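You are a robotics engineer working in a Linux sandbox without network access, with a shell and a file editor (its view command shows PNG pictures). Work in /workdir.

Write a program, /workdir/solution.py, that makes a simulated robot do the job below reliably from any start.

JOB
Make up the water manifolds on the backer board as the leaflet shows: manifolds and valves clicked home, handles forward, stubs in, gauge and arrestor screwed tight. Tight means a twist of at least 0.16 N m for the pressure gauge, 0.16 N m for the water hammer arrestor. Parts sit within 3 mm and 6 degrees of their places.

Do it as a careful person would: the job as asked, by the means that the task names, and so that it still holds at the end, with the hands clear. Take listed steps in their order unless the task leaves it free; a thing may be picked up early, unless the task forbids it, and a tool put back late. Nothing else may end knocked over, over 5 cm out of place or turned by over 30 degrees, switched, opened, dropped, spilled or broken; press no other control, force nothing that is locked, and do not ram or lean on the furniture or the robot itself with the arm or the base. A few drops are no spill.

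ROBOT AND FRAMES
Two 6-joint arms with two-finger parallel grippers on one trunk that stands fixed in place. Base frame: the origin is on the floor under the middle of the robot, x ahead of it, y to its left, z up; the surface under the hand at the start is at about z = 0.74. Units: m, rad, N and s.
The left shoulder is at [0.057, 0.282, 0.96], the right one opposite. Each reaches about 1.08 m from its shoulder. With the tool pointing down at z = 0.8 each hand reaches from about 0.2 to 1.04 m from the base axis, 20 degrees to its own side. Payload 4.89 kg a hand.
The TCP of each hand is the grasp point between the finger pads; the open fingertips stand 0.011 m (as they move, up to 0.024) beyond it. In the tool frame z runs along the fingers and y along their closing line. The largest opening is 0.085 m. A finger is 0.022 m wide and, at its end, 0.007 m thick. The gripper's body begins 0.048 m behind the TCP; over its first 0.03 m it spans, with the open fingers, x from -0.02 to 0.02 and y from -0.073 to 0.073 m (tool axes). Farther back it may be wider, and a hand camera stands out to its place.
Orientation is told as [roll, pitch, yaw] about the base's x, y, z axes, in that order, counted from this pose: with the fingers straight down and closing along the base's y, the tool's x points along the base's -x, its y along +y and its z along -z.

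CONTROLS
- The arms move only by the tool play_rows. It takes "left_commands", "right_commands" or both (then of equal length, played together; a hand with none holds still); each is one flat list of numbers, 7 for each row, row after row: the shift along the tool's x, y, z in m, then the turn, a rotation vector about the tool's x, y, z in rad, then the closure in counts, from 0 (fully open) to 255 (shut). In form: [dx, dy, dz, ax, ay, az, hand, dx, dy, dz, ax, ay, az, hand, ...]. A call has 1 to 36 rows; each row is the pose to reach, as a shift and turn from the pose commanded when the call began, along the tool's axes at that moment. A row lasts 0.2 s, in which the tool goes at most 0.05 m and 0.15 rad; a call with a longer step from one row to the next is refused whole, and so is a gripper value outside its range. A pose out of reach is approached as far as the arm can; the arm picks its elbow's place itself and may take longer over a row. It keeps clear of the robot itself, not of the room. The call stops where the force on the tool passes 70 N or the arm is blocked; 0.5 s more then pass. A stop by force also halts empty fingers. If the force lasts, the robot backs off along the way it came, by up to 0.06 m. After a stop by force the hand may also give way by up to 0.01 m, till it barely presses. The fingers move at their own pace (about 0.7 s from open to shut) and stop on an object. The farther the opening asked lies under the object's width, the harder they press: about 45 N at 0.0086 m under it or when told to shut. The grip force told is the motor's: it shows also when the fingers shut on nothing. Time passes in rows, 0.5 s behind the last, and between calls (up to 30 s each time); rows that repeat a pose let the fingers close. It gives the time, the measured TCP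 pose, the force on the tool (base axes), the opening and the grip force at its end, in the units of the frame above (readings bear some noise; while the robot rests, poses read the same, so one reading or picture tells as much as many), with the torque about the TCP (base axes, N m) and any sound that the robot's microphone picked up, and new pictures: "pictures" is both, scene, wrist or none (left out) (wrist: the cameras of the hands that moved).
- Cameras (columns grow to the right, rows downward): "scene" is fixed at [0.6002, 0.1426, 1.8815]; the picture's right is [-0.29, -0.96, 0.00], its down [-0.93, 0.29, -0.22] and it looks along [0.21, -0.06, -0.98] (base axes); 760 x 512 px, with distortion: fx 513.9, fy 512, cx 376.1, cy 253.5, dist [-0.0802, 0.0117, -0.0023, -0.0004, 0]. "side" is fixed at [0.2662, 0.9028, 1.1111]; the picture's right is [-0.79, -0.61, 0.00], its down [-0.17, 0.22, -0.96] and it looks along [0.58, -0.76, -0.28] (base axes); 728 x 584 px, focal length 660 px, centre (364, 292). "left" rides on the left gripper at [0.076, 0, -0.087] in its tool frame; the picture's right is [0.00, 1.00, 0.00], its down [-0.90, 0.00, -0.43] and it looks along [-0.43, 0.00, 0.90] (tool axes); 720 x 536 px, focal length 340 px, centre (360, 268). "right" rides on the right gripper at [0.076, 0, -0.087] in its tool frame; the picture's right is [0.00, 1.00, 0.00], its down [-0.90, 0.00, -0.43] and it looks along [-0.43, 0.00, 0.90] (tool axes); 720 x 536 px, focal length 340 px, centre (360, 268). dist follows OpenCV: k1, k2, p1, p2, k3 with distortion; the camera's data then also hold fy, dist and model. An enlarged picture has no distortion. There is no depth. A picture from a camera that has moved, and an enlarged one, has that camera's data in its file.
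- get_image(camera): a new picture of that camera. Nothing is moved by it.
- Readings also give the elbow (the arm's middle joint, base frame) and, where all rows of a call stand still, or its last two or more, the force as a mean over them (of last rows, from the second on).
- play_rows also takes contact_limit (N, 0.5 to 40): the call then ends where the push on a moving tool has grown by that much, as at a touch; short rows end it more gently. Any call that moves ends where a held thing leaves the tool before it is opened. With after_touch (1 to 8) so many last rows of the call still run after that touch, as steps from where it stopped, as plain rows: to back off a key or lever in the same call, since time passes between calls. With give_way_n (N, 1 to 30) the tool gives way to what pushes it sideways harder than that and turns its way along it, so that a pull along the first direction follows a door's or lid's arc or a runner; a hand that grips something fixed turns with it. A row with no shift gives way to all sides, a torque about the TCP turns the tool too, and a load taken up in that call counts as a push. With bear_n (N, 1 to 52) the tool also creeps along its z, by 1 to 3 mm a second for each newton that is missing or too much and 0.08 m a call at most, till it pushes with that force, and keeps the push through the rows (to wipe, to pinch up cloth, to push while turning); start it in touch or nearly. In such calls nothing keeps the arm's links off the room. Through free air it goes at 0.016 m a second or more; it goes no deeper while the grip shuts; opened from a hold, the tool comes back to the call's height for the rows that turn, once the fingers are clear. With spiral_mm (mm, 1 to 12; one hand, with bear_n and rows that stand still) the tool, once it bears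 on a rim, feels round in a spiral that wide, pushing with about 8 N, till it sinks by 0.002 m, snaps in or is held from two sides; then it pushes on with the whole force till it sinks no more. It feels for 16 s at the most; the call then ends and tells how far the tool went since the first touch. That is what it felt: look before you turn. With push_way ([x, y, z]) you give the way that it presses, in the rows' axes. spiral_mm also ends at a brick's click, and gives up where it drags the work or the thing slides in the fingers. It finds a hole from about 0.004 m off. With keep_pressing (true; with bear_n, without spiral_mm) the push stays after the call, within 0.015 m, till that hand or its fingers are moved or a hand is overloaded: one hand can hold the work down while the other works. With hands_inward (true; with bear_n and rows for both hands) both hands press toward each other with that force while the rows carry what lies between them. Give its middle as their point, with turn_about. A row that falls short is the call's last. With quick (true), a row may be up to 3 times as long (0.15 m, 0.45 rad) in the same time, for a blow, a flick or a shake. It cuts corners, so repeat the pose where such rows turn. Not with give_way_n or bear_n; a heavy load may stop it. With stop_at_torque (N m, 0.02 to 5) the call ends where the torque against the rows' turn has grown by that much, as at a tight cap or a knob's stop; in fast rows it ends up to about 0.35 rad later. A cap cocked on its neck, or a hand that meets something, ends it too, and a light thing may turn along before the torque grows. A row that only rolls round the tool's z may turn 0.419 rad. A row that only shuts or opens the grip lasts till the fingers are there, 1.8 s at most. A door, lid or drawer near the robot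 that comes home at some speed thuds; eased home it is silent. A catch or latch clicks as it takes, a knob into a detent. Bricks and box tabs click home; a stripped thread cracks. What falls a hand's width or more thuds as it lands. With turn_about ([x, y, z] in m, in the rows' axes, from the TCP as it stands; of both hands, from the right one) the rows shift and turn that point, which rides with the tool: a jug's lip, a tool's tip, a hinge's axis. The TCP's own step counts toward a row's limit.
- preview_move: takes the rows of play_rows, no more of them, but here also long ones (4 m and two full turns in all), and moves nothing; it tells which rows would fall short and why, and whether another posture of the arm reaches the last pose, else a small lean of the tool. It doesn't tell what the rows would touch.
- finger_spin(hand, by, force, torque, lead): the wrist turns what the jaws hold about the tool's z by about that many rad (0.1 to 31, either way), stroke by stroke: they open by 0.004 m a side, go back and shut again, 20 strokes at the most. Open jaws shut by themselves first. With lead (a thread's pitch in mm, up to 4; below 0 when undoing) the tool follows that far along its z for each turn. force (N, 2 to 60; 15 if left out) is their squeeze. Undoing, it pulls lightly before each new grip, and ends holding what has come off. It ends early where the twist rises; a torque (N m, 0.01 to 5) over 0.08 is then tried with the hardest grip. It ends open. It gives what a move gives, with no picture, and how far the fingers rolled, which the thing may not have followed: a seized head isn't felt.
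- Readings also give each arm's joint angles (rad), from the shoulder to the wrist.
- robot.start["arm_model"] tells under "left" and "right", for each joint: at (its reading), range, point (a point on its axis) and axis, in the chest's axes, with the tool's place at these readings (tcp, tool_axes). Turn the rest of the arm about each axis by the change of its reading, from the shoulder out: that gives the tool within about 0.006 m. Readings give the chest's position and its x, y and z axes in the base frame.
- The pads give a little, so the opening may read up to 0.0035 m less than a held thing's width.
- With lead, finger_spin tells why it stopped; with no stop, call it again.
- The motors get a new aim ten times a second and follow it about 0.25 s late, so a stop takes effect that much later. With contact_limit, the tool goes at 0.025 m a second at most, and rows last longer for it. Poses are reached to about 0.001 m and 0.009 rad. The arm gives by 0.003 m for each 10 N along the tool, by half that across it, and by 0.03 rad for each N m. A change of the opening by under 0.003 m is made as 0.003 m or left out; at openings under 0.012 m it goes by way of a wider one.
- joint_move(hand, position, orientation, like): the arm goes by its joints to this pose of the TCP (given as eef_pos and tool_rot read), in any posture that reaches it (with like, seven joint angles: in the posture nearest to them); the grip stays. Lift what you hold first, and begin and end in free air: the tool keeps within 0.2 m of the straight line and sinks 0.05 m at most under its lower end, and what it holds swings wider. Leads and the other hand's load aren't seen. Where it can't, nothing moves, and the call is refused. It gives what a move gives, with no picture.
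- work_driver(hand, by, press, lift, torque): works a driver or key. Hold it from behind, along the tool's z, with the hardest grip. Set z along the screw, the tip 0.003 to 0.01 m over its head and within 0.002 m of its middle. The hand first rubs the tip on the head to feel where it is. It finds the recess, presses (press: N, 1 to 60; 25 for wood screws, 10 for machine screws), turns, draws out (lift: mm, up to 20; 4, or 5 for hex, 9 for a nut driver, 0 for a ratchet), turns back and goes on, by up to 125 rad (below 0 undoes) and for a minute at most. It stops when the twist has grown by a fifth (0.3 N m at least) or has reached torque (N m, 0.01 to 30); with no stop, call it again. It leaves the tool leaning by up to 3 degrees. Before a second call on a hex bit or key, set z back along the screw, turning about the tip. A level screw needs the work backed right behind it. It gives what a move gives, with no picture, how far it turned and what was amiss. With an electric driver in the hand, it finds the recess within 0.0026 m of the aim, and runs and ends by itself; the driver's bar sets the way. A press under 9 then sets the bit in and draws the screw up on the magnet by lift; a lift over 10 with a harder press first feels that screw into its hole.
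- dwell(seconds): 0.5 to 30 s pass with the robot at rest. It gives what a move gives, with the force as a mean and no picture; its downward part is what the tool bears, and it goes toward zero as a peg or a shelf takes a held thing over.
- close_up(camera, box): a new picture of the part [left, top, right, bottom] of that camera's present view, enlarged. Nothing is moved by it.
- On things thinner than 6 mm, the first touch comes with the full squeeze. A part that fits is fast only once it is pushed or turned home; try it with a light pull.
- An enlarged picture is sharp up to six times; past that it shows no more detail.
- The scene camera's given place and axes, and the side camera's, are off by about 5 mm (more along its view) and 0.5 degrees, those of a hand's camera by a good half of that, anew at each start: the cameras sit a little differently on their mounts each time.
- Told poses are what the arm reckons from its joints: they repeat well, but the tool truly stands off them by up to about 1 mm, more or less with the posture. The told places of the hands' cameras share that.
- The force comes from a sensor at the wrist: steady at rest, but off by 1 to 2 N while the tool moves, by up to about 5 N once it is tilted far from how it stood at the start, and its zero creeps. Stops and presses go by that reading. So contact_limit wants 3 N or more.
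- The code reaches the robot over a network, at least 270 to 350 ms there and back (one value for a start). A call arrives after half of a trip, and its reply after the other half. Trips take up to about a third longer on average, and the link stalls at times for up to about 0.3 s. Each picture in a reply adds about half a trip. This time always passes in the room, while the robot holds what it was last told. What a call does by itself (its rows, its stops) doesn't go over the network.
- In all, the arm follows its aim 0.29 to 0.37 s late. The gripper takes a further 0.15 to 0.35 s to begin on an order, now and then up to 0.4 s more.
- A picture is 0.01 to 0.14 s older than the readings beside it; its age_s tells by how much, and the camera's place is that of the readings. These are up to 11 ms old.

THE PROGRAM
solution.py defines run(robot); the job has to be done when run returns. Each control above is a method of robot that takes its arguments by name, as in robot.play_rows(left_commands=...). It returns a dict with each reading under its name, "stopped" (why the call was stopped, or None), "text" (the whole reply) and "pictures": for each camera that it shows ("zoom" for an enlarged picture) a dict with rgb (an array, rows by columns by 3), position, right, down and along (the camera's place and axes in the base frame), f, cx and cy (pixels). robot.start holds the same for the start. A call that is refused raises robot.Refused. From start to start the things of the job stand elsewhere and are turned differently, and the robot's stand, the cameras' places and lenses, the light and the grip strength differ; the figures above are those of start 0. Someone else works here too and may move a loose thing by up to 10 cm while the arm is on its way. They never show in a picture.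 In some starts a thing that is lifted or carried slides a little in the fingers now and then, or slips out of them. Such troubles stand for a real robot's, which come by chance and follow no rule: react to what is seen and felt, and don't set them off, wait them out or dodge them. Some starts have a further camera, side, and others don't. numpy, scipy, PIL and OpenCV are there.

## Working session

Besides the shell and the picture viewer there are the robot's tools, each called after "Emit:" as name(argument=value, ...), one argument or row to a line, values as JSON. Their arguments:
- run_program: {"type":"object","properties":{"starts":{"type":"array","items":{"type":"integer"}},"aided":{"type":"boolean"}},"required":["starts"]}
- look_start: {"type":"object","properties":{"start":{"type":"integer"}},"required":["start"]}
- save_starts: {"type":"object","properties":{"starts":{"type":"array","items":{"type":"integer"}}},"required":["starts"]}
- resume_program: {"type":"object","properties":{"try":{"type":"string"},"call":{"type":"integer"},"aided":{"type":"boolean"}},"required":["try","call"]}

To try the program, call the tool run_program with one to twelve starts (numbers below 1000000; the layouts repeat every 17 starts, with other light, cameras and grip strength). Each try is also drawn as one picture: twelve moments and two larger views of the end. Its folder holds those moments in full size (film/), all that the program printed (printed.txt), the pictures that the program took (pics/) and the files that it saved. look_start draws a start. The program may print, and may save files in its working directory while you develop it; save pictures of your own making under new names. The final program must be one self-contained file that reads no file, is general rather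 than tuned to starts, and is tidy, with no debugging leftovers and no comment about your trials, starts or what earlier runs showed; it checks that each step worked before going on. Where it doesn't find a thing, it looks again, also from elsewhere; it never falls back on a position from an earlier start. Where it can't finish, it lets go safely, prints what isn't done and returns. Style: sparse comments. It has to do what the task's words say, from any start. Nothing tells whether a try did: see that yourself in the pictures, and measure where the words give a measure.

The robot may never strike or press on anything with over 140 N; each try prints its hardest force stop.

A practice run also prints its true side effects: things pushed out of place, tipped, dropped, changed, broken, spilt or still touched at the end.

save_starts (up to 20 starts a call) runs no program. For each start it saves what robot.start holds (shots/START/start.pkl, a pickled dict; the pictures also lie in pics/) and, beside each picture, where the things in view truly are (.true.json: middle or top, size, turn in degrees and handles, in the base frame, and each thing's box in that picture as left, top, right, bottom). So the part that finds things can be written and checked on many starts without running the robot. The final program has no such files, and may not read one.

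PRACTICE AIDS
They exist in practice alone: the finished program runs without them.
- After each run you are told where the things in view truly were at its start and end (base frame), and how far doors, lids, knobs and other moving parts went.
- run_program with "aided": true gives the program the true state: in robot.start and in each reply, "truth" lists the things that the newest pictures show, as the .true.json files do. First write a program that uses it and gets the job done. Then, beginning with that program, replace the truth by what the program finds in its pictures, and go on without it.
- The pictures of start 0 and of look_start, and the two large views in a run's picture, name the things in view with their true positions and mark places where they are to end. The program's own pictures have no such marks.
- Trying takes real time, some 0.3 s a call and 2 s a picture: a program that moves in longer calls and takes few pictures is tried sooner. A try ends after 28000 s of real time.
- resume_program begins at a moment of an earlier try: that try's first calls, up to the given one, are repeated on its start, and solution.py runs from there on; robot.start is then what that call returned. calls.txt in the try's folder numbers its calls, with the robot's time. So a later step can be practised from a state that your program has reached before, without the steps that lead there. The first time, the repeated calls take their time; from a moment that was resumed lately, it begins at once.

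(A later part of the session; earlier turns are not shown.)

```bash
cd /workdir; cat src/f_terrain* src/g_bench* 
```

```text
# ---------------------------------------------------------------- obstacles

ARM_RADIUS = 0.078


class Terrain:
    """Heights of everything on the bench, with growing margins: fine, coarse, ample and wide (for the arm)."""
    CELL, LOW, CELLS = 2 * MM, np.array([0.1, -0.9]), (700, 900)

    def __init__(self, things, top, wall):
        self.wall = wall
        self.fine = np.full(self.CELLS, top + 1 * MM, np.float32)
        for thing in things:
            for cells, heights in self.columns(thing):
                self.fine[cells] = np.maximum(self.fine[cells], heights)
        self.coarse, self.ample = self.widened(self.fine, 4) + 5 * MM, self.widened(self.fine, 9) + 16 * MM

    def wide(self):
        spread = norm(grid(*[np.arange(-9, 10) * 4 * self.CELL] * 2, 0), axis=-1)
        ball = np.where(spread < ARM_RADIUS, np.sqrt(abs(ARM_RADIUS ** 2 - spread ** 2)), -1)
        heights = ndimage.grey_dilation(self.widened(self.fine, 2)[2::4, 2::4], structure=ball)
        return heights.repeat(4, 0).repeat(4, 1)

    @staticmethod
    def widened(heights, cells):
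        return cv2.dilate(heights, np.ones((2 * cells + 1,) * 2, np.uint8))

    def columns(self, thing):
        if thing.columns is None or thing.columns[0] is not thing.T:
            patches = []
            for corners, planes in zip(thing.shape.solids, thing.shape.planes):
                corners, planes = apply(thing.T, corners)[:, :2], planes @ inv(thing.T)
                low, high = self.cell(corners.min(0) - 4 * MM), self.cell(corners.max(0) + 4 * MM) + 1
                points = grid(*(self.LOW[k] + self.CELL * np.arange(low[k], high[k]) for k in (0, 1)), 0)
                margin = (2.5 - 1.5 * abs(planes[:, 2])) * MM
                up = np.where(abs(planes[:, 2]) < 1e-4, 1e-4, planes[:, 2])
                z = (margin - points @ planes[:, :3].T - planes[:, 3]) / up
                roof, floor = z[..., up > 0].min(-1), z[..., up < 0].max(-1)
                patches.append((np.s_[low[0]:high[0], low[1]:high[1]], np.where(roof > floor, roof, 0)))
            thing.columns = thing.T, patches
        return thing.columns[1]

    def cell(self, xy):
        return np.clip(((xy - self.LOW) / self.CELL + 0.5).astype(int), 0, np.array(self.CELLS) - 1)

    def height(self, heights, points):
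        cell = self.cell(points[..., :2])
        return heights[cell[..., 0], cell[..., 1]]

    def room(self, heights, points):
        """The least clearance of each set of points."""
        return np.minimum(points[..., 2] - self.height(heights, points), points[..., 1] - self.wall).min(-1)


@functools.cache
def gripper_points(width):
    """Points on the pads, on the linkage behind them and on the rest of the hand."""
    shape = gripper_shape(width)
    points = np.vstack([shape.corners, shape.skin, shape.edge_at])
    tip = fingertip(width * MM)

    def thinned(points, pitch):
        return points[np.sort(np.unique((points / pitch).round(), axis=0, return_index=True)[1])]
    near = np.vstack([points[points[:, 2] > tip - 0.001], points[points[:, 2] > tip - 0.036]])
    return thinned(near, 4.5 * MM), thinned(points[points[:, 2] <= tip - 0.036], 16 * MM)


def segment_distance(points, a, b):
    way = (b - a)[..., None, :]
    along = np.clip(((points - a[..., None, :]) * way).sum(-1) / (way * way).sum(-1), 0, 1)
    return norm(points - a[..., None, :] - along[..., None] * way, axis=-1).min(-1)


def arm_room(arm, tools, terrain, give=0.0):
    """Clearance of wrist and forearm from the room and from the robot itself; and what is in reach."""
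    q, reachable = arm.joints(tools)
    elbow, first, second, third = arm.links(q)[1]
    aside = second - first
    forearm = [elbow + share * (first - elbow) for share in np.arange(0, 1, 0.125)]
    wrist = [first - 0.15 * aside, first + 0.5 * aside, second, (second + third) / 2, third]
    balls = np.stack([elbow + aside, elbow + 0.5 * aside, *forearm, *wrist], axis=-2)
    hand = apply(tools, np.array([[0, 0, 0], [0, 0.06, -0.05], [0, -0.06, -0.05], [0.08, 0, -0.1], [0, 0, -0.13]]))
    everything = np.concatenate([balls[..., -len(wrist):, :], hand], axis=-2)
    parked = apply(arm.home, np.array([[0, 0, -0.02], [0, 0, -0.27]])) * [1, -1, 1]
    trunk = np.maximum(everything[..., 0] - 0.29, everything[..., 2] - 1.12).min(-1)
    own = np.min([trunk, segment_distance(hand, elbow, first) - 0.085, segment_distance(everything, *parked) - 0.17], 0)
    room = np.minimum(terrain.room(terrain.wide, balls), balls[..., 1].min(-1) - terrain.wall - 0.06)
    return np.minimum(room, own + give), reachable


def hand_room(tools, opening, terrain):
    """Clearance of the gripper at work, with the fingers allowed close to things."""
    pads, body = gripper_points(round(opening / MM))
    return np.minimum(terrain.room(terrain.fine, apply(tools, pads)), terrain.room(terrain.coarse, apply(tools, body)))


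# ---------------------------------------------------------------- what is where, and getting about

# Ways round obstacles: how far up, how far back towards the shoulder, and whether the tool is set upright.
DETOURS = ((0, 0, 0), (0.03, 0, 0), (0.06, 0, 0), (0.1, 0.02, 0), (0.04, 0.1, 0), (0.15, 0.08, 0), (0.1, 0.2, 0),
           (0.25, 0.25, 0), (0.05, 0, 1), (0.12, 0.03, 1), (0.2, 0.15, 1))


class Seat:
    """Where a part belongs, in the board's frame, and the seat of the part that it goes on."""

    def __init__(self, kind, colour, x, z, host=None):
        self.kind, self.host, self.part = kind, host, None
        self.fast, self.done, self.patience = False, False, 36
        self.place = shift(np.array([INLET_END + x, ROW[colour], CLIP_FLOOR + z]) * MM)


def make_seats(kinds):
    """All seats, in the leaflet's order."""
    manifolds = {colour: Seat(kinds['manifold', colour], colour, 0, 0) for colour in (BLUE, RED)}
    screws = [Seat(kinds[key], colour, LENGTH[colour] - 30, BOSS_TOP + 1, manifolds[colour])
              for key, colour in (('arrestor', RED), ('gauge', BLUE))]
    outlets = [(colour, x) for colour in manifolds for x in OUTLETS[colour]]
    valves = [Seat(kinds['valve', colour], colour, x, 67, manifolds[colour]) for colour, x in outlets]
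    stubs = [Seat(kinds['stub', colour], colour, x, 123, valve) for (colour, x), valve in zip(outlets, valves)]
    return [*manifolds.values(), *screws, *valves, *stubs]


class Bench:
    def __init__(self, robot):
        self.robot, self.top = robot, 0.74
        self.arms = [Arm(robot, 'left'), Arm(robot, 'right')]
        self.kinds = make_kinds()
        self.board, self.leaflet, self.block = (Thing(self.kinds[key]) for key in ('board', 'leaflet', 'block'))
        self.seats = make_seats(self.kinds)
        self.parts = [Thing(seat.kind) for seat in self.seats]
        self.front, self.right, self.left = 0.4, -0.7, 0.7
        self.tints, self.scene_mount = {}, np.eye(4)
        self.bad_spots, self.failures = [], []

    def things(self, *without):
        held = [arm.held for arm in self.arms]
        return [thing for thing in (self.board, self.leaflet, self.block, *self.parts)
                if thing.T is not None and thing not in without and thing not in held]

    def loose(self):
        return [part for part in self.parts if part.place is None]

    def missing(self):
        return [part for part in self.loose() if part.T is None]

    def open_seats(self, kind):
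        return [self.board.T @ seat.place for seat in self.seats if seat.kind is kind and seat.part is None
                and self.board.T is not None and (seat.host is None or seat.host.part)]

    def bodies(self, *without):
        return [thing.body for thing in self.things(*without)]

    def terrain(self, *without):
        return Terrain(self.things(*without), self.top, self.right - 0.055)

    def levelled(self, T):
        return shift([T[0, 3], T[1, 3], self.top]) @ turn(EZ, np.arctan2(T[1, 0], T[0, 0]))

    def move_board(self, T):
        self.board.T = self.levelled(T)
        for part in self.parts:
            if part.place is not None:
                part.T = self.board.T @ part.place

    def free_room(self, arm, tools, terrain, heights, width):
        """Clearance of the arm and of what it carries; and what is in reach."""
        points = np.vstack(gripper_points(round(width / MM)))
        room, reachable = arm_room(arm, tools, terrain, 0.012)
        if arm.held:
            shape = arm.held.shape
            points = np.vstack([points, apply(arm.in_hand, np.vstack([shape.skin[:250], shape.corners[::5]]))])
        return np.minimum(room, terrain.room(heights, apply(tools, points))), reachable

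    def route(self, arm, goal, width):
        """The legs of a free way to the goal, as low and as direct as may be. A load stays over the bench."""
        terrain, ends = self.terrain(), np.array([arm.tool, goal])
        brink = min(self.front + 0.05, *ends[:, 0, 3]) - 0.01 if arm.held else 0

        def detour(T, up, back, upright):
            T = about(T[:3, 3], swing(T[:3, 2], -EZ)) @ T if upright else T
            for more in (0, 0.02, 0.05, 0.1) * (up > 0):
                via = arm.within_reach(shift(up * EZ - (back + more) * unit((T[:3, 3] - arm.base) * [1, 1, 0])) @ T)
                if arm.joints(via)[1]:
                    return via
            return T

        @functools.cache
        def leg(a, b, margin):
            heights = getattr(terrain, margin)
            least = np.minimum(self.free_room(arm, ends, terrain, heights, width)[0] - 1.5 * MM, 0)
            for straight in (True, False):
                path = arm.path(vias[a], vias[b], straight)
                near = norm(path[:, None, :3, 3] - ends[:, :3, 3], axis=2)
                room, reachable = self.free_room(arm, path, terrain, heights, width)
                reachable = (reachable | (near < 0.02).any(1)) & (path[:, 0, 3] > brink)
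                if reachable.all() and (room >= ((near < 0.045) * least).min(1)).all():
                    return [path]
            return None

        vias = {(k, way): detour(ends[k], *way) for k in (0, 1) for way in DETOURS}
        for margin in ('ample', 'coarse'):
            for one, two in sorted(itertools.product(DETOURS, repeat=2), key=np.sum):
                stops = list(dict.fromkeys([(0, DETOURS[0]), (0, one), (1, two), (1, DETOURS[0])]))
                if all(leg(a, b, margin) for a, b in zip(stops, stops[1:])):
                    return [leg(a, b, margin)[0] for a, b in zip(stops, stops[1:])]
        raise Blocked(f'there is no free way for the {arm.name} hand')

    def travel(self, arm, goal, opening=None):
        if goal is not arm.home:
            self.park(self.arms[arm is self.arms[0]])
        goal = arm.within_reach(goal)
        for _ in range(3):
            legs = self.route(arm, goal, max(arm.width, opening or 0))
            stopped = arm.play([row for path in legs for row in paced(path, 0.7 if arm.held else 1)] + [goal], opening)
            far, turned = gap(arm.tool, goal)
            if stopped or far < 8 * MM and turned < 3 * DEG:
                break
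        if far > 8 * MM or turned > 3 * DEG:
            raise Blocked(f'the {arm.name} hand did not get there ({stopped})')

    def back_out(self, arm):
        way = unit(unit((arm.home - arm.tool)[:3, 3]) + EZ) if arm.tool[2, 3] > self.top + 0.2 else EZ
        arm.glide(shift(0.04 * way) @ arm.tool, contact_limit=8)

    def park(self, arm):
        for _ in range(7):
            if gap(arm.tool, arm.home)[0] < 0.02:
                return
            try:
                return self.travel(arm, arm.home)
            except Blocked:
                self.back_out(arm)
        raise Setback(f'the {arm.name} hand cannot get clear')


# ---------------------------------------------------------------- looking

class Lookout(Bench):
    def enlarge(self, camera, picture, points, aim=np.eye(4)):
        """An enlarged picture around these points, given how the camera has moved since `picture`."""
        local = apply(inv(aim @ camera_pose(picture)), points)
        local[:, 2] = np.maximum(local[:, 2], 0.02)
        lens = np.array([[picture['f'], 0, picture['cx']], [0, picture.get('fy', picture['f']), picture['cy']], EZ])
        uv = cv2.projectPoints(local, np.zeros(3), np.zeros(3), lens, picture.get('dist', np.zeros(5)))[0][:, 0]
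        size = np.array(picture['rgb'].shape[1::-1])
        uv = np.clip(uv, 0, size)
        half = size / 2 * np.clip((np.ptp(uv, axis=0) / size).max(), 1 / 5, 1)
        middle = np.clip((uv.min(0) + uv.max(0)) / 2, half, size - half)
        corners = np.r_[middle - half, middle + half].round().astype(int).tolist()
        return self.robot.close_up(camera=camera, box=corners)['pictures']['zoom']

    def hand_view(self, arm, points, margin=0.015):
        points = (np.asarray(points)[:, None] + margin * np.vstack([np.eye(3), -np.eye(3)])).reshape(-1, 3)
        picture = self.enlarge(arm.name, arm.picture, points, arm.tool @ arm.camera @ inv(camera_pose(arm.picture)))
        view = View(picture, self.tints.get(arm.name), arm.mount)
        arm.camera_places.append(inv(arm.tool) @ view.told)
        arm.tool = view.told @ inv(arm.told_camera)
        view.blockers = [(gripper_shape(round(arm.width / MM)), arm.tool)]
        if view.tint is None:
            view.tint = bench_tint([view], self.top, self.bodies())
        return view

    def scene_view(self):
        """The whole bench from the scene camera, in enlarged tiles, with both hands out of the way."""
        for arm in self.arms:
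            self.park(arm)
        whole = self.robot.start['pictures']['scene']
        xs, ys = np.linspace(0.4, 1.15, 3), np.linspace(-0.72, 0.75, 5)
        tiles = [grid(xs[i:i + 2] + [-0.02, 0.02], ys[j:j + 2] + [-0.02, 0.02], self.top).reshape(-1, 3)
                 for i in range(2) for j in range(4)]
        bench = grid([0.35, 1.45], [-0.82, 0.82], self.top).reshape(-1, 3)
        local = apply(inv(camera_pose(whole)), bench)
        picture = stitched([self.enlarge('scene', whole, points) for points in (bench, *tiles)],
                           local[:, :2] / local[:, 2:], 1100)
        view = View(picture, None, self.scene_mount)
        view.tint = bench_tint([view], self.top, self.bodies())
        view.blockers = [(gripper_shape(round(arm.width / MM)), arm.tool) for arm in self.arms]
        return view

    def go_and_look(self, arm, target, distance, heading=0, tilt=0):
        """Brings the hand's camera to look at a point; heading and tilt are wishes, counted from the arm's own."""
        headings, tilts, scales = (a.ravel() for a in np.meshgrid(
            np.arange(-180, 180, 15) * DEG, np.arange(-30, 61, 15) * DEG, [1, 1.25, 1.6]))
        tools = turn(EZ, headings) @ turn(EY, -tilts) @ DOWN
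        aim = apply(arm.camera, np.outer(scales * distance, unit([0, -0.13, 1])))
        tools[:, :3, 3] = target - np.einsum('nij,nj->ni', tools[:, :3, :3], aim)
        terrain = self.terrain()
        room, reachable = self.free_room(arm, tools, terrain, terrain.ample, FULL_WIDTH)
        off = np.angle(np.exp(1j * (headings - np.arctan2(*(target - arm.base)[1::-1]) + arm.side * heading)))
        cost = np.where(reachable & (room > 0.01), abs(off) + abs(tilts - tilt) + scales, np.inf)
        if cost.min() == np.inf:
            raise Setback(f'the {arm.name} hand finds no place to look from')
        self.travel(arm, tools[cost.argmin()], FULL_WIDTH)

    def calibrate(self, arm):
        """Finds how the hand's camera really sits, from several views of the board. Gives the board's pose."""
        board, views = self.board, []
        for heading, tilt in np.array([(0, 20), (70, -10), (0, -20), (-70, 10), (-140, -15)]) * DEG:
            self.go_and_look(arm, board.middle + 0.05 * arm.side * EY, 0.3, heading, tilt)
            views.append(self.hand_view(arm, apply(board.T, board.shape.corners)))
        tint, others = bench_tint(views, self.top, self.bodies()), self.bodies(board)
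        for view in views:
            view.tint = tint
        T = board.kind.relocate(board.T, views[1:3], RESTING, others)[0]
        T, mount = fit_mount(board.shape, self.levelled(T), views, arm.mount, others)
        agreement = [board.kind.refine(T, [view], RESTING / 20, others)[1] for view in views]
        log('calibrate', arm.name, T[:3, 3] * 1e3, mount[:3, 3] * 1e3, rotvec(mount) / DEG, np.array(agreement))
        if np.sort(agreement)[1] < FOUND:
            raise Lost(board)
        arm.mount, self.tints[arm.name] = mount, tint
        return self.levelled(T)

    def get_bearings(self):
        """Calibrates both hand cameras, then the scene camera against them."""
        seen = self.board.T
        for arm in self.arms:
            if arm.name not in self.tints:
                T = self.calibrate(arm)
                for thing in self.things():
                    thing.T = T @ inv(seen) @ thing.T
                scene = camera_pose(self.robot.start['pictures']['scene'])
                self.scene_mount, seen = inv(scene) @ T @ inv(seen) @ scene @ self.scene_mount, T

    def bench_area(self):
        return np.array([[self.front - 0.02, self.right - 0.02], [self.front + 0.75, self.left + 0.02]])

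    def area_round(self, point, radius):
        return np.clip(point[:2] + np.array([[-radius], [radius]]), *self.bench_area())

    def find_board(self, view, area):
        """Looks for the board together with all that is mounted on it."""
        kind, mounted = self.board.kind, [part for part in self.parts if part.place is not None]
        if mounted:
            solids = list(zip(kind.shape.solids, kind.shape.stuff))
            solids += [(apply(part.place, corners), stuff) for part in mounted
                       for corners, stuff in zip(part.shape.solids, part.shape.stuff)]
            kind = Kind(kind.name, Shape(solids, 7), BLUE)
        for T, _ in kind.search(view, self.top, area, 1, self.bodies(self.board, *mounted)):
            self.move_board(T)
            return True
        return False

    def settled(self, shape, T, view):
        """A thing that is seen in the bench top, or just over it, lies on it."""
        low, ray = apply(T, shape.corners)[:, 2].min() - self.top, T[:3, 3] - view.eye
        return shift(-ray * low / ray[2]) @ T if low < 6 * MM else T

    def find_parts(self, kind, count, view, area, fallen, known):
        """Up to `count` loose parts of a kind as (pose, sureness)."""
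        ways, bodies = [(kind, self.top, None)], [thing.body for thing in known]
        if kind.sort == 'stub':
            ways = [(self.kinds['stub top', kind.stuff], self.top + BLOCK_TOP, None)] + ways * fallen
        found = []
        if fallen:
            terrain = Terrain(known, self.top, -np.inf)
            ways.append((kind, self.top, terrain))
            ways += [(self.kinds['fallen gauge'], self.top, terrain)] * (kind is self.kinds['gauge'])
            found = [kind.relocate(T, [view], ANYHOW, bodies) for T in self.open_seats(kind)]
            found = [(T, sure - 0.1) for T, sure in found if sure > SURE]
        for way, floor, terrain in ways:
            found += [(T, sure - 0.05 * bool(terrain)) for T, sure in way.search(view, floor, area, count, bodies, terrain)]
        best = []
        for T, sure in sorted(found, key=lambda pair: -pair[1]):
            T = self.settled(kind.shape, T, view)
            if all(norm(apply(T, kind.shape.middle) - apply(U, kind.shape.middle)) > 0.025 for U, _ in best):
                best.append((T, sure))
        return best[:count]

    def spot(self, view, area, fallen, least):
        """Looks for the missing parts in one view; gives the places of doubtful sightings."""
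        if self.leaflet.T is None:
            self.leaflet.T = find_leaflet(view, self.top, self.bodies())
        doubts = []
        for kind in self.kinds.values():
            wanted = [part for part in self.missing() if part.kind is kind]
            found = self.find_parts(kind, len(wanted), view, area, fallen, self.things()) if wanted else []
            log('spot', kind.name, len(wanted), *[(T[:3, 3] * 1e3, sure) for T, sure in found]) if wanted else 0
            for T, sure in found:
                if sure > least:
                    wanted.sort(key=lambda part: 0.2 if part.handled is None else gap(part.handled, T)[0])
                    wanted.pop(0).seen_at(T)
                else:
                    doubts.append(apply(T, kind.shape.middle))
        self.place_block()
        return doubts

    def place_block(self):
        """Puts the block's holes under the stubs that stand in it."""
        stubs = [part for part in self.loose() if part.T is not None and part.kind.sort == 'stub'
                 and abs(part.T[2, 2]) > 0.96 and part.handled is None]
        if len(stubs) >= 2:
            at = np.array([part.middle * [1, 1, 0] for part in stubs])
            poses = (shift(at)[:, None, None] @ turn(EZ, np.arange(90) * 2 * DEG)[:, None] @ shift(-HOLES)).reshape(-1, 4, 4)
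            miss = norm(apply(poses, HOLES)[:, :, None] - at, axis=-1).min(1).clip(0, 0.02).sum(1)
            if self.block.T is not None:
                miss += 0.1 * norm(poses[:, :2, 3] - self.block.T[:2, 3], axis=1)
            self.block.T = self.levelled(poses[miss.argmin()])
            holes = apply(self.block.T, HOLES + STUB_HEIGHT * EZ)
            for part in stubs:
                off = norm(holes - part.middle, axis=1)
                if 5 * MM < off.min() < 20 * MM:
                    part.T = shift(holes[off.argmin()])

    def look_about(self, hints):
        """Hand camera views with their areas: first of the hinted places, then all over the bench."""
        stations = grid(self.front + np.array([0.12, 0.4]), np.linspace(self.left - 0.15, self.right + 0.15, 5), 0)
        stations = list(stations.swapaxes(0, 1).reshape(-1, 3))
        for points, heading, tilt in ((hints, 0, 15), (hints, 90, 0), (stations, 0, 15), (stations, 90, 0)):
            for point in points:
                point = np.r_[point[:2], self.top]
                for arm in self.arms[::1 if point[1] > 0 else -1]:
                    try:
                        self.go_and_look(arm, point, 0.33, heading * DEG, tilt * DEG)
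                    except Setback:
                        continue
                    yield self.hand_view(arm, [point], 0.3), self.area_round(point, 0.25)
                    break

    def survey(self, lost=()):
        """Checks what is known against the scene camera and looks for the rest, with the hands if need be."""
        view, first = self.scene_view(), self.board.T is None
        if first:
            self.front, self.right, self.left = find_edges(view, self.top)
        lost = list(lost)
        for thing in (self.board, *self.loose()):
            if thing.T is not None and thing not in lost:
                T, sure = thing.kind.refine(thing.T, [view], RESTING, self.bodies(thing, *lost))
                lost += [thing] * bool(sure < FOUND - 0.1 or gap(T, thing.T)[0] > 10 * MM)
        hints = [thing.middle for thing in lost if thing.T is not None]
        for part in set(lost) & set(self.loose()):
            part.T = None
        located = not (first or self.board in lost) or self.find_board(view, self.bench_area())
        doubts = self.spot(view, self.bench_area(), False, LIKELY if first else SURE)
        if not first:
            doubts = self.spot(view, self.bench_area(), True, SURE)
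        log('survey', [thing.name for thing in lost], [thing.name for thing in self.missing()], view=view, bodies=self.bodies(self.leaflet))
        if not located and not any(self.find_board(*sight) for sight in self.look_about(hints)):
            raise Stuck('the backer board is not found')
        self.get_bearings()
        if self.missing():
            for view, area in self.look_about(doubts + hints):
                self.spot(view, area, True, LIKELY)
                log('sweep', area.mean(0), [thing.name for thing in self.missing()], view=view, bodies=self.bodies(self.leaflet))
                if not self.missing():
                    break
```

```bash
cd /workdir; cat src/h_plan* src/i_hands* 
```

```text
# ---------------------------------------------------------------- choosing how to move a part

HOVER, LIFT, STRAIGHT = 65 * MM, 45 * MM, 30 * MM
PLAY, TIGHT_PLAY = 7 * MM, 3.5 * MM
MOST_LEAN = 62 * DEG
SEAT_LEAN = {'manifold': 32 * DEG, 'valve': 32 * DEG, 'stub': 47 * DEG, 'screw': 1 * DEG}
LEG, FAIR = 1.5, 4.8
Move = collections.namedtuple('Move', 'cost arm tool width target final')


@functools.cache
def grips(kind):
    """Tool poses in the part's frame that keep the hand clear of the rest of it, with widths, costs and firmness."""
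    shape, found = kind.shape, []
    for hold in kind.holds:
        most = 180 if kind.sort == 'screw' else 90
        roll, tilt, depth = (a.ravel() for a in np.meshgrid(
            np.arange(hold.rolls) * 2 * np.pi / hold.rolls, np.arange(-most, most + 1, 15) * DEG,
            np.array([10, 7.5, 5.5, 3, 1]) * MM))
        width = hold.width * MM
        tools = (shift(np.array(hold.at) * MM) @ hold.frame @ turn(EZ, roll) @ turn(EY, tilt) @ DOWN
                 @ shift(np.outer(depth - fingertip(width), EZ)))
        cover = depth * abs(np.sin(tilt)) + 8.5 * MM * abs(np.cos(tilt))
        good = (cover > 2.9 * MM) & ((depth > 2 * MM) | (width < 0.02))
        for opening in (width + 4 * MM, width + 2 * PLAY):
            for points, least in zip(gripper_points(round(opening / MM)), (1 * MM, 4 * MM)):
                for k in np.flatnonzero(good):
                    at = apply(tools[k], points)
                    at = at[(abs(at - shape.middle) < np.ptp(shape.corners, axis=0) / 2 + least).all(1)]
                    good[k] = (shape.distance(at) > least).all()
        cost = hold.cost + (10 * MM - depth) * 60 + 1.5 * (cover < 5.4 * MM) + (depth < 5 * MM) * (width > 0.02)
        if kind.sort == 'valve':
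            cost += 0.5 * ramp(-tools[:, 1, 0], 0.5, -0.3)
        found.append((tools[good], np.full(good.sum(), width), cost[good], np.full(good.sum(), hold.firm)))
    return [np.concatenate(column) for column in zip(*found)]


def lean_cost(tools):
    slope = lean(tools @ DOWN)
    return np.where(slope < MOST_LEAN, slope + slope ** 2, np.inf)


def entry_room(tools, opening, terrain):
    """Clearance of the open hand on its way in."""
    return np.min([hand_room(tools @ shift(-back * HOVER * EZ), opening, terrain) for back in (0, 0.25, 0.5, 1)], axis=0)


def roomy(tool, width, terrain):
    """How wide the jaws may open round something of this width."""
    fits = entry_room(tool[None], width + 2 * PLAY, terrain)[0] > 0.5 * MM
    return width + 2 * (PLAY if fits else TIGHT_PLAY)


def strain(arm, tools, widths, terrain):
    """What it costs to take or leave a part at these tool poses; infinite where it cannot be done."""
    cost, widths = lean_cost(tools), np.broadcast_to(widths, len(tools))
    for back, up in ((0, 0), (HOVER, 0), (0, STRAIGHT)):
        k = np.flatnonzero(cost < np.inf)
        if len(k):
            poses = shift(up * EZ) @ tools[k] @ shift(-back * EZ)
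            room, reachable = arm_room(arm, poses, terrain)
            far = np.where(arm.joints(arm.leaned(poses, 8 * DEG))[1], 0.7, np.inf) if back else np.inf
            cost[k] += np.where(room > 0, 0.5 * ramp(room, 0.02, 0), np.inf) + np.where(reachable, 0, far)
    for width in np.unique(widths):
        for measure, play, lack in ((hand_room, 0, np.inf), (entry_room, TIGHT_PLAY, np.inf), (entry_room, PLAY, 1.5)):
            k = np.flatnonzero((cost < np.inf) & (widths == width))
            if len(k):
                room = measure(tools[k], width + 2 * play, terrain)
                cost[k] += np.where(room > 0.5 * MM, 0.2 * ramp(room, 5 * MM, 0), lack)
    q = arm.joints(tools)[0]
    slack = np.minimum(q - JOINT_LOW, JOINT_HIGH - q)
    return cost + 0.6 * ramp(slack, 0.45, 0).sum(-1) + 0.05 * abs(q[..., 5])


class Planner:
    """Finds a way to a seat: in one move, or by putting the part on the bench and gripping it anew."""

    def __init__(self, bench, part, seat, without=None):
        self.bench, self.part, self.kind = bench, part, part.kind
        self.terrain = bench.terrain(part, without)
        self.seats = seat @ turn(EZ, np.arange(24 if part.kind.round else 1) * 15 * DEG)
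        if part.kind.sort == 'stub':
            self.seats = np.concatenate([self.seats, self.seats @ DOWN])
        self.known = {}
        tools, _, _, firm = grips(self.kind)
        steep = firm & (lean(seat @ tools @ DOWN) < SEAT_LEAN[self.kind.sort])
        self.finishers = [arm for arm in bench.arms if (self.takes(arm, seat)[steep] < np.inf).any()]

    def takes(self, arm, T):
        key = arm.name, T.tobytes()
            tools, widths, costs, _ = grips(self.kind)
            tools = T @ tools
            costs = costs + strain(arm, tools, widths, self.terrain)
            for move in self.bench.failures:
                alike = (tools[:, :3, :3] * move.tool[:3, :3]).sum((1, 2)) > 2.7
                costs += 2 * (alike & (norm(tools[:, :3, 3] - move.tool[:3, 3], axis=1) < 0.03) & (move.arm is arm))
            self.known[key] = costs

    def takers(self, T):
        return [arm for arm in self.bench.arms if self.takes(arm, T).min() < np.inf]

    def move(self, source, targets, final=False):
        tools, widths, _, firm = grips(self.kind)
        moves = []
        for arm in self.bench.arms:
            take = np.where(firm | (not final), self.takes(arm, source), np.inf)
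            target, k = (a.ravel() for a in np.meshgrid(np.arange(len(targets)), np.flatnonzero(take < np.inf)))
            ends = targets[target] @ tools[k]
            order = np.argsort(take[k] + lean_cost(ends))
            order = order[lean(ends[order] @ DOWN) < (SEAT_LEAN[self.kind.sort] if final else MOST_LEAN)]
            order = order[arm.joints(ends[order])[1]] if len(order) else order
            for n in range(0, min(len(order), 1200), 300):
                chunk = order[n:n + 300]
                cost = take[k[chunk]] + strain(arm, ends[chunk], widths[k[chunk]], self.terrain)
                if cost.min() < np.inf:
                    best = chunk[cost.argmin()]
                    moves.append(Move(cost.min(), arm, source @ tools[k[best]], widths[k[best]],
                                      targets[target[best]], final))
                    break
        return min(moves, key=lambda move: move.cost, default=None)

    def stands(self, rest, near, arms, away=0.0):
        """Batches of poses on the ten free spots that are handiest for these arms and for those that can finish."""
        bench, terrain, shape = self.bench, self.terrain, self.part.shape
        spots = grid(np.arange(bench.front + 0.07, 1.0, 0.02), np.arange(bench.right + 0.08, bench.left - 0.08, 0.02),
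                     bench.top).reshape(-1, 3)
        space = terrain.height(ndimage.distance_transform_edt(terrain.fine < bench.top + 5 * MM) * terrain.CELL, spots)
        for spot in bench.bad_spots:
            space = np.minimum(space, norm((spots - spot)[:, :2], axis=1) - 0.04)
        stretch = sum(np.min([abs(norm((spots - arm.base)[:, :2], axis=1) - 0.66) for arm in group], axis=0).clip(0.1)
                      for group in (arms, self.finishers or arms))
        edge = np.min([spots[:, 0] - bench.front, spots[:, 1] - bench.right, bench.left - spots[:, 1]], axis=0)
        cost = (1.2 * ramp(space, 0.1, 0.03) + ramp(edge, 0.17, 0.05) + 8 * stretch
                + norm(spots - near, axis=1) + norm(spots - self.seats[0, :3, 3], axis=1))
        cost[(space < 0.035) | (norm(spots - near, axis=1) < away)] = np.inf
        outline, count = np.vstack([shape.corners, shape.skin[:200]]), 0
        while cost.min() < np.inf and count < 10:
            spot = spots[cost.argmin()]
            cost[norm(spots - spot, axis=1) < 0.07] = np.inf
            poses = shift(spot) @ turn(EZ, np.arange(24) * 15 * DEG) @ rest
            points = apply(poses, outline)
            free = (terrain.height(terrain.ample, points) < bench.top + 0.02) & (points[..., 0] > bench.front + 0.02)
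            if free.all(1).any():
                count += 1
                yield poses[free.all(1)]

    def stopovers(self, source):
        """The attitudes in which the part may be put down on its way, the present one last."""
        kind = self.kind
        others = [kind.rests[-1] @ DOWN] * (kind.sort == 'valve') + [LYING] * (kind is self.bench.kinds['gauge'])
        return kind.rests + [kind.rested(T) for T in (*others, source)]

    def plan(self, source, legs):
        """The first move of a good way with so many legs, with the cost of the whole way."""
        arms = self.takers(source)
        if not (arms and self.finishers):
            return None
        if legs == 1:
            return self.move(source, self.seats, True)
        best = None
        for rest in self.stopovers(source) if legs > 2 else self.kind.rests[:1]:
            tries = 0
            for poses in self.stands(rest, source[:3, 3], arms):
                for _ in range(3):
                    move = self.move(source, poses) if len(poses) else None
                    if move is None:
                        break
                    onward = self.plan(move.target, legs - 1)
                    if onward and (best is None or move.cost + onward.cost + LEG < best.cost):
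                        best = move._replace(cost=move.cost + onward.cost + LEG)
                    if best and best.cost < FAIR * (legs - 1) + LEG:
                        return best
                    tries += 3 if best else 1
                    poses = poses[[gap(T, move.target)[1] > 40 * DEG for T in poses]]
                if tries > 24 // legs ** 2 + 3:
                    break
        return best

    def aside(self):
        """A move that takes the part well away from where it is."""
        arms = self.takers(self.part.T)
        for rest in self.stopovers(self.part.T) * bool(arms):
            for poses in self.stands(rest, self.part.middle, arms, 0.15):
                move = self.move(self.part.T, poses)
                if move:
                    return move
        return None

    def hindered(self, shifts):
        """Whether the part is in something else after each of these shifts."""
        points = apply(self.part.T, self.part.shape.skin[:200]) + np.vstack([np.zeros(3), shifts])[:, None]
        depth = np.full(points.shape[:2], np.inf)
        for shape, T in self.bench.bodies(self.part):
            local = apply(inv(T), points)
            near = (abs(local - shape.middle) < np.ptp(shape.corners, axis=0) / 2).all(-1)
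            depth[near] = np.minimum(depth[near], shape.distance(local[near]))
        return ((depth[1:] < -2.5 * MM) & (depth[0] > -1 * MM)).any(1)

    def covered(self):
        return self.hindered(np.outer(np.arange(8, 100, 8) * MM, EZ)).any()

    def push(self):
        """A stroke of the shut fingertips that takes the part into the open: the arm, its tool pose, the shift."""
        bench, terrain, part = self.bench, self.terrain, self.part
        skin, strokes = apply(part.T, part.shape.skin[:400]), []
        for way in apply(turn(EZ, np.arctan2(*part.T[1::-1, 2]) + np.arange(24) * 15 * DEG), EX):
            shifts = np.outer(np.arange(1, 9) * 10 * MM, way)
            ends = part.middle + shifts
            free = np.cumprod(~self.hindered(shifts) & (ends[:, 0] > bench.front + 0.05) & (ends[:, 0] < 1.0))
            gains = (terrain.height(terrain.wide, skin) - terrain.height(terrain.wide, skin + shifts[:, None])).mean(1)
            strokes += [(gains[k] + 0.1 * norm(shifts[k]), shifts[k]) for k in (1, 3, 7) if free[k]]
        heading, tilt = (a.ravel() for a in np.meshgrid(np.arange(24) * 15 * DEG, np.arange(-45, 46, 15) * DEG))
        postures = (shift(np.outer(8.5 * MM * abs(np.sin(tilt)), EZ)) @ turn(EZ, heading) @ turn(EY, tilt) @ DOWN
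                    @ shift(-fingertip(SHUT) * EZ))
        with_part = bench.terrain()
        for _, stroke in sorted(strokes, key=lambda pair: -pair[0]):
            way, across = unit(stroke), np.cross(EZ, unit(stroke))
            for aside, up in itertools.product(np.array([0, -6, 6, -14, 14]) * MM, np.array([5, 12, 22]) * MM):
                tip = np.r_[part.middle[:2], skin[:, 2].min() + up] + aside * across
                met = skin[(abs((skin - tip) @ across) < 8 * MM) & (skin[:, 2] > tip[2] + 3 * MM)]
                if len(met) < 15:
                    continue
                tools = shift(tip + (((met - tip) @ way).min() - 17 * MM) * way) @ postures
                path = stroke + 7 * MM * way
                for share in np.linspace(0, 1, 6):
                    tools = tools[hand_room(shift(share * path) @ tools, 4 * MM, terrain) > 0.5 * MM]
                for arm in bench.arms * bool(len(tools)):
                    cost = strain(arm, tools, SHUT, with_part) + strain(arm, shift(path) @ tools, SHUT, terrain)
                    if cost.min() < np.inf:
                        return arm, tools[cost.argmin()], path
        return None

    def put_down(self, arm):
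        """A free spot for the part as it now sits in the hand."""
        T = arm.tool @ arm.in_hand
        for rest in (*(rest @ twin for rest in self.kind.rests for twin in self.kind.twins), self.kind.rested(T)):
            for poses in self.stands(rest, T[:3, 3], [arm]):
                if self.kind.round:
                    poses = (poses[:, None] @ turn(EZ, np.arange(12) * 30 * DEG)).reshape(-1, 4, 4)
                cost = strain(arm, poses @ inv(arm.in_hand), arm.width, self.terrain)
                if cost.min() < np.inf:
                    return poses[cost.argmin()]
        raise Setback(f'there is no place to put the {self.part.name} down')


# ---------------------------------------------------------------- handling parts

class Hands(Lookout):
    def sight(self, arm, part):
        """Corrects a loose part's pose from a close look, searching round about if need be."""
        kind, others = part.kind, self.bodies(part)
        view = self.hand_view(arm, apply(part.T, part.shape.corners))
        T, sure = kind.relocate(part.T, [view], RESTING, others, part.handled is None)
        if sure < SURE + 0.1:
            tilted = kind.relocate(T if sure > FOUND else part.T, [view], ANYHOW, others, True)
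            T, sure = tilted if tilted[1] > sure + 0.06 else (T, sure)
        log('sight', part.name, sure, (apply(T, part.shape.middle) - part.middle) * 1e3, gap(kind.nearest(T, part.T), part.T)[1] / DEG, view=view, body=(part.shape, T))
        if sure < SURE:
            view = self.hand_view(arm, [part.middle], 0.15)
            for found in self.find_parts(kind, 1, view, self.area_round(part.middle, 0.15), True, self.things(part)):
                T, sure = found if found[1] > sure + 0.05 else (T, sure)
            log(' wide', sure, (apply(T, part.shape.middle) - part.middle) * 1e3, view=view, body=(part.shape, T))
        if sure < FOUND:
            raise Lost(part)
        part.seen_at(T)

    def examine(self, kind):
        """Takes a close look at all loose parts of a kind."""
        for part in self.loose():
            if part.kind is kind and part.T is not None:
                arm = self.arms[int(part.middle[1] < 0)]
                self.go_and_look(arm, part.middle, 0.2, 0, 20 * DEG)
                self.sight(arm, part)

    def look_in_hand(self, arm, also=()):
        """Finds how the part sits in the fingers; gives the view."""
        part, kind = arm.held, arm.held.kind
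        view = self.hand_view(arm, [*apply(arm.tool @ arm.in_hand, part.shape.corners), *also])
        expected = arm.tool @ arm.in_hand
        T, sure = kind.relocate(expected, [view], ANYHOW)
        if sure < SURE:
            slides = shift(grid(*[np.arange(-20, 21, 4) * MM] * 2, 0).reshape(-1, 3)[:, [0, 2, 1]])
            swings = about(15 * MM * EZ, turn(EY, np.arange(-75, 76, 7.5) * DEG))
            poses = (arm.tool @ slides[:, None] @ swings @ arm.in_hand).reshape(-1, 4, 4)
            scores = StuffMap(view, expected[:3, 3]).score(part.shape, poses)
            for k in np.argsort(-scores)[:40:10]:
                other = kind.refine(poses[k], [view], ANYHOW)
                T, sure = other if other[1] > sure + 0.03 else (T, sure)
        log('in hand', part.name, sure, arm.tool[:3, :3].T @ (apply(T, part.shape.middle) - apply(expected, part.shape.middle)) * 1e3, arm.tool[:3, :3].T @ rotvec(kind.nearest(T, expected) @ inv(expected)) / DEG, view=view, body=(part.shape, T))
        if sure < FOUND:
            raise Setback(f'the {part.name} cannot be made out in the hand')
        arm.in_hand = inv(arm.tool) @ (T if kind.sort == 'screw' else kind.nearest(T, expected))
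        view.blockers.append((part.shape, T))
        return view

    def reach_in(self, arm, part, tool):
        """Brings the open jaws from the hover pose round the part."""
        arm.glide(tool @ shift(-0.7 * HOVER * EZ))
        if arm.glide(tool, contact_limit=6):
            if gap(arm.tool, tool)[0] > 5 * MM:
                self.withdraw(arm)
                raise Lost(part, 'has something in the way')
            arm.play([arm.tool @ shift(-1.5 * MM * EZ)] * 2)

    def take(self, part, move):
        """Picks the part up; gives False if the look at it calls for another plan."""
        arm, before, terrain = move.arm, part.T, self.terrain(part)
        self.travel(arm, move.tool @ shift(-HOVER * EZ), roomy(move.tool, move.width, terrain))
        self.sight(arm, part)
        tool = (part.kind.nearest(part.T, before) if part.kind.round else part.T) @ inv(before) @ move.tool
        far, turned = gap(tool, move.tool)
        if far > 15 * MM or turned > 10 * DEG or hand_room(tool[None], arm.opening, terrain)[0] < -1 * MM:
            return False
        self.reach_in(arm, part, tool)
        opening = arm.opening
        arm.grip(SHUT)
        log('grip', arm.width * 1e3, arm.force)
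        if not -4 * MM < arm.width - move.width < 2.5 * MM:
            arm.grip(max(opening, arm.width + 2 * TIGHT_PLAY))
            self.withdraw(arm)
            raise Lost(part, 'was not between the fingers')
        arm.held, arm.in_hand = part, inv(arm.tool) @ part.T
        arm.glide(shift(LIFT * EZ) @ arm.tool, 0.5)
        return True

    def nudge(self, part, arm, tool, path):
        """Pushes a part along with the shut fingertips."""
        self.travel(arm, tool @ shift(-HOVER * EZ), SHUT)
        self.reach_in(arm, part, tool)
        arm.glide(shift(path) @ arm.tool, contact_limit=5)
        part.left_at(shift((arm.tool - tool)[:3, 3] * [1, 1, 0] - 7 * MM * unit(path)) @ part.T)
        log('drag', path * 1e3, (arm.tool - tool)[:3, 3] * 1e3)
        arm.glide(shift(-3 * MM * unit(path)) @ arm.tool)
        self.withdraw(arm)

    def aimed(self, arm, target, height):
        """The tool pose that holds the part so high over the target."""
        return shift(height * EZ) @ arm.held.kind.nearest(target, arm.tool @ arm.in_hand) @ inv(arm.in_hand)

    def aim(self, arm, target, height):
        """Brings the part over the target, provided that the hand has room all the way down."""
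        tools = np.array([self.aimed(arm, target, h) for h in np.linspace(0, min(height, STRAIGHT), 3)])
        terrain = self.terrain()
        room, reachable = arm_room(arm, tools, terrain)
        if min(room.min() + 0.015, hand_room(tools, arm.width, terrain).min() + 2 * MM) < 0 or not reachable.all():
            raise Setback(f'the {arm.held.name} sits badly in the hand')
        arm.glide(self.aimed(arm, target, height), 0.4)

    def withdraw(self, arm):
        arm.glide(arm.tool @ shift(-HOVER * EZ), 0.5)

    def release(self, arm, width):
        part, arm.held = arm.held, None
        part.left_at(arm.tool @ arm.in_hand)
        arm.grip(roomy(arm.tool, width, self.terrain(part)))
        self.withdraw(arm)

    def stand(self, arm, target, seen=True):
        """Sets the held part down on the bench."""
        part = arm.held
        self.travel(arm, shift(30 * MM * EZ) @ target @ inv(arm.in_hand))
        if seen:
            self.look_in_hand(arm)
            self.aim(arm, target, 12 * MM)
        idle, height = arm.force, (arm.tool @ arm.in_hand)[2, 3] - target[2, 3]
        arm.creep(-(height + 6 * MM) * EZ)
        height = (arm.tool @ arm.in_hand)[2, 3] - target[2, 3]
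        log('stand', height * 1e3, arm.force - idle)
        if seen and height > 6 * MM:
            self.bad_spots.append(target[:3, 3])
            arm.glide(shift(30 * MM * EZ) @ arm.tool, 0.5)
            raise Setback(f'something lies where the {part.name} was to stand')
        self.release(arm, arm.width)
        part.seen_at(target)
        self.sight(arm, part)
```

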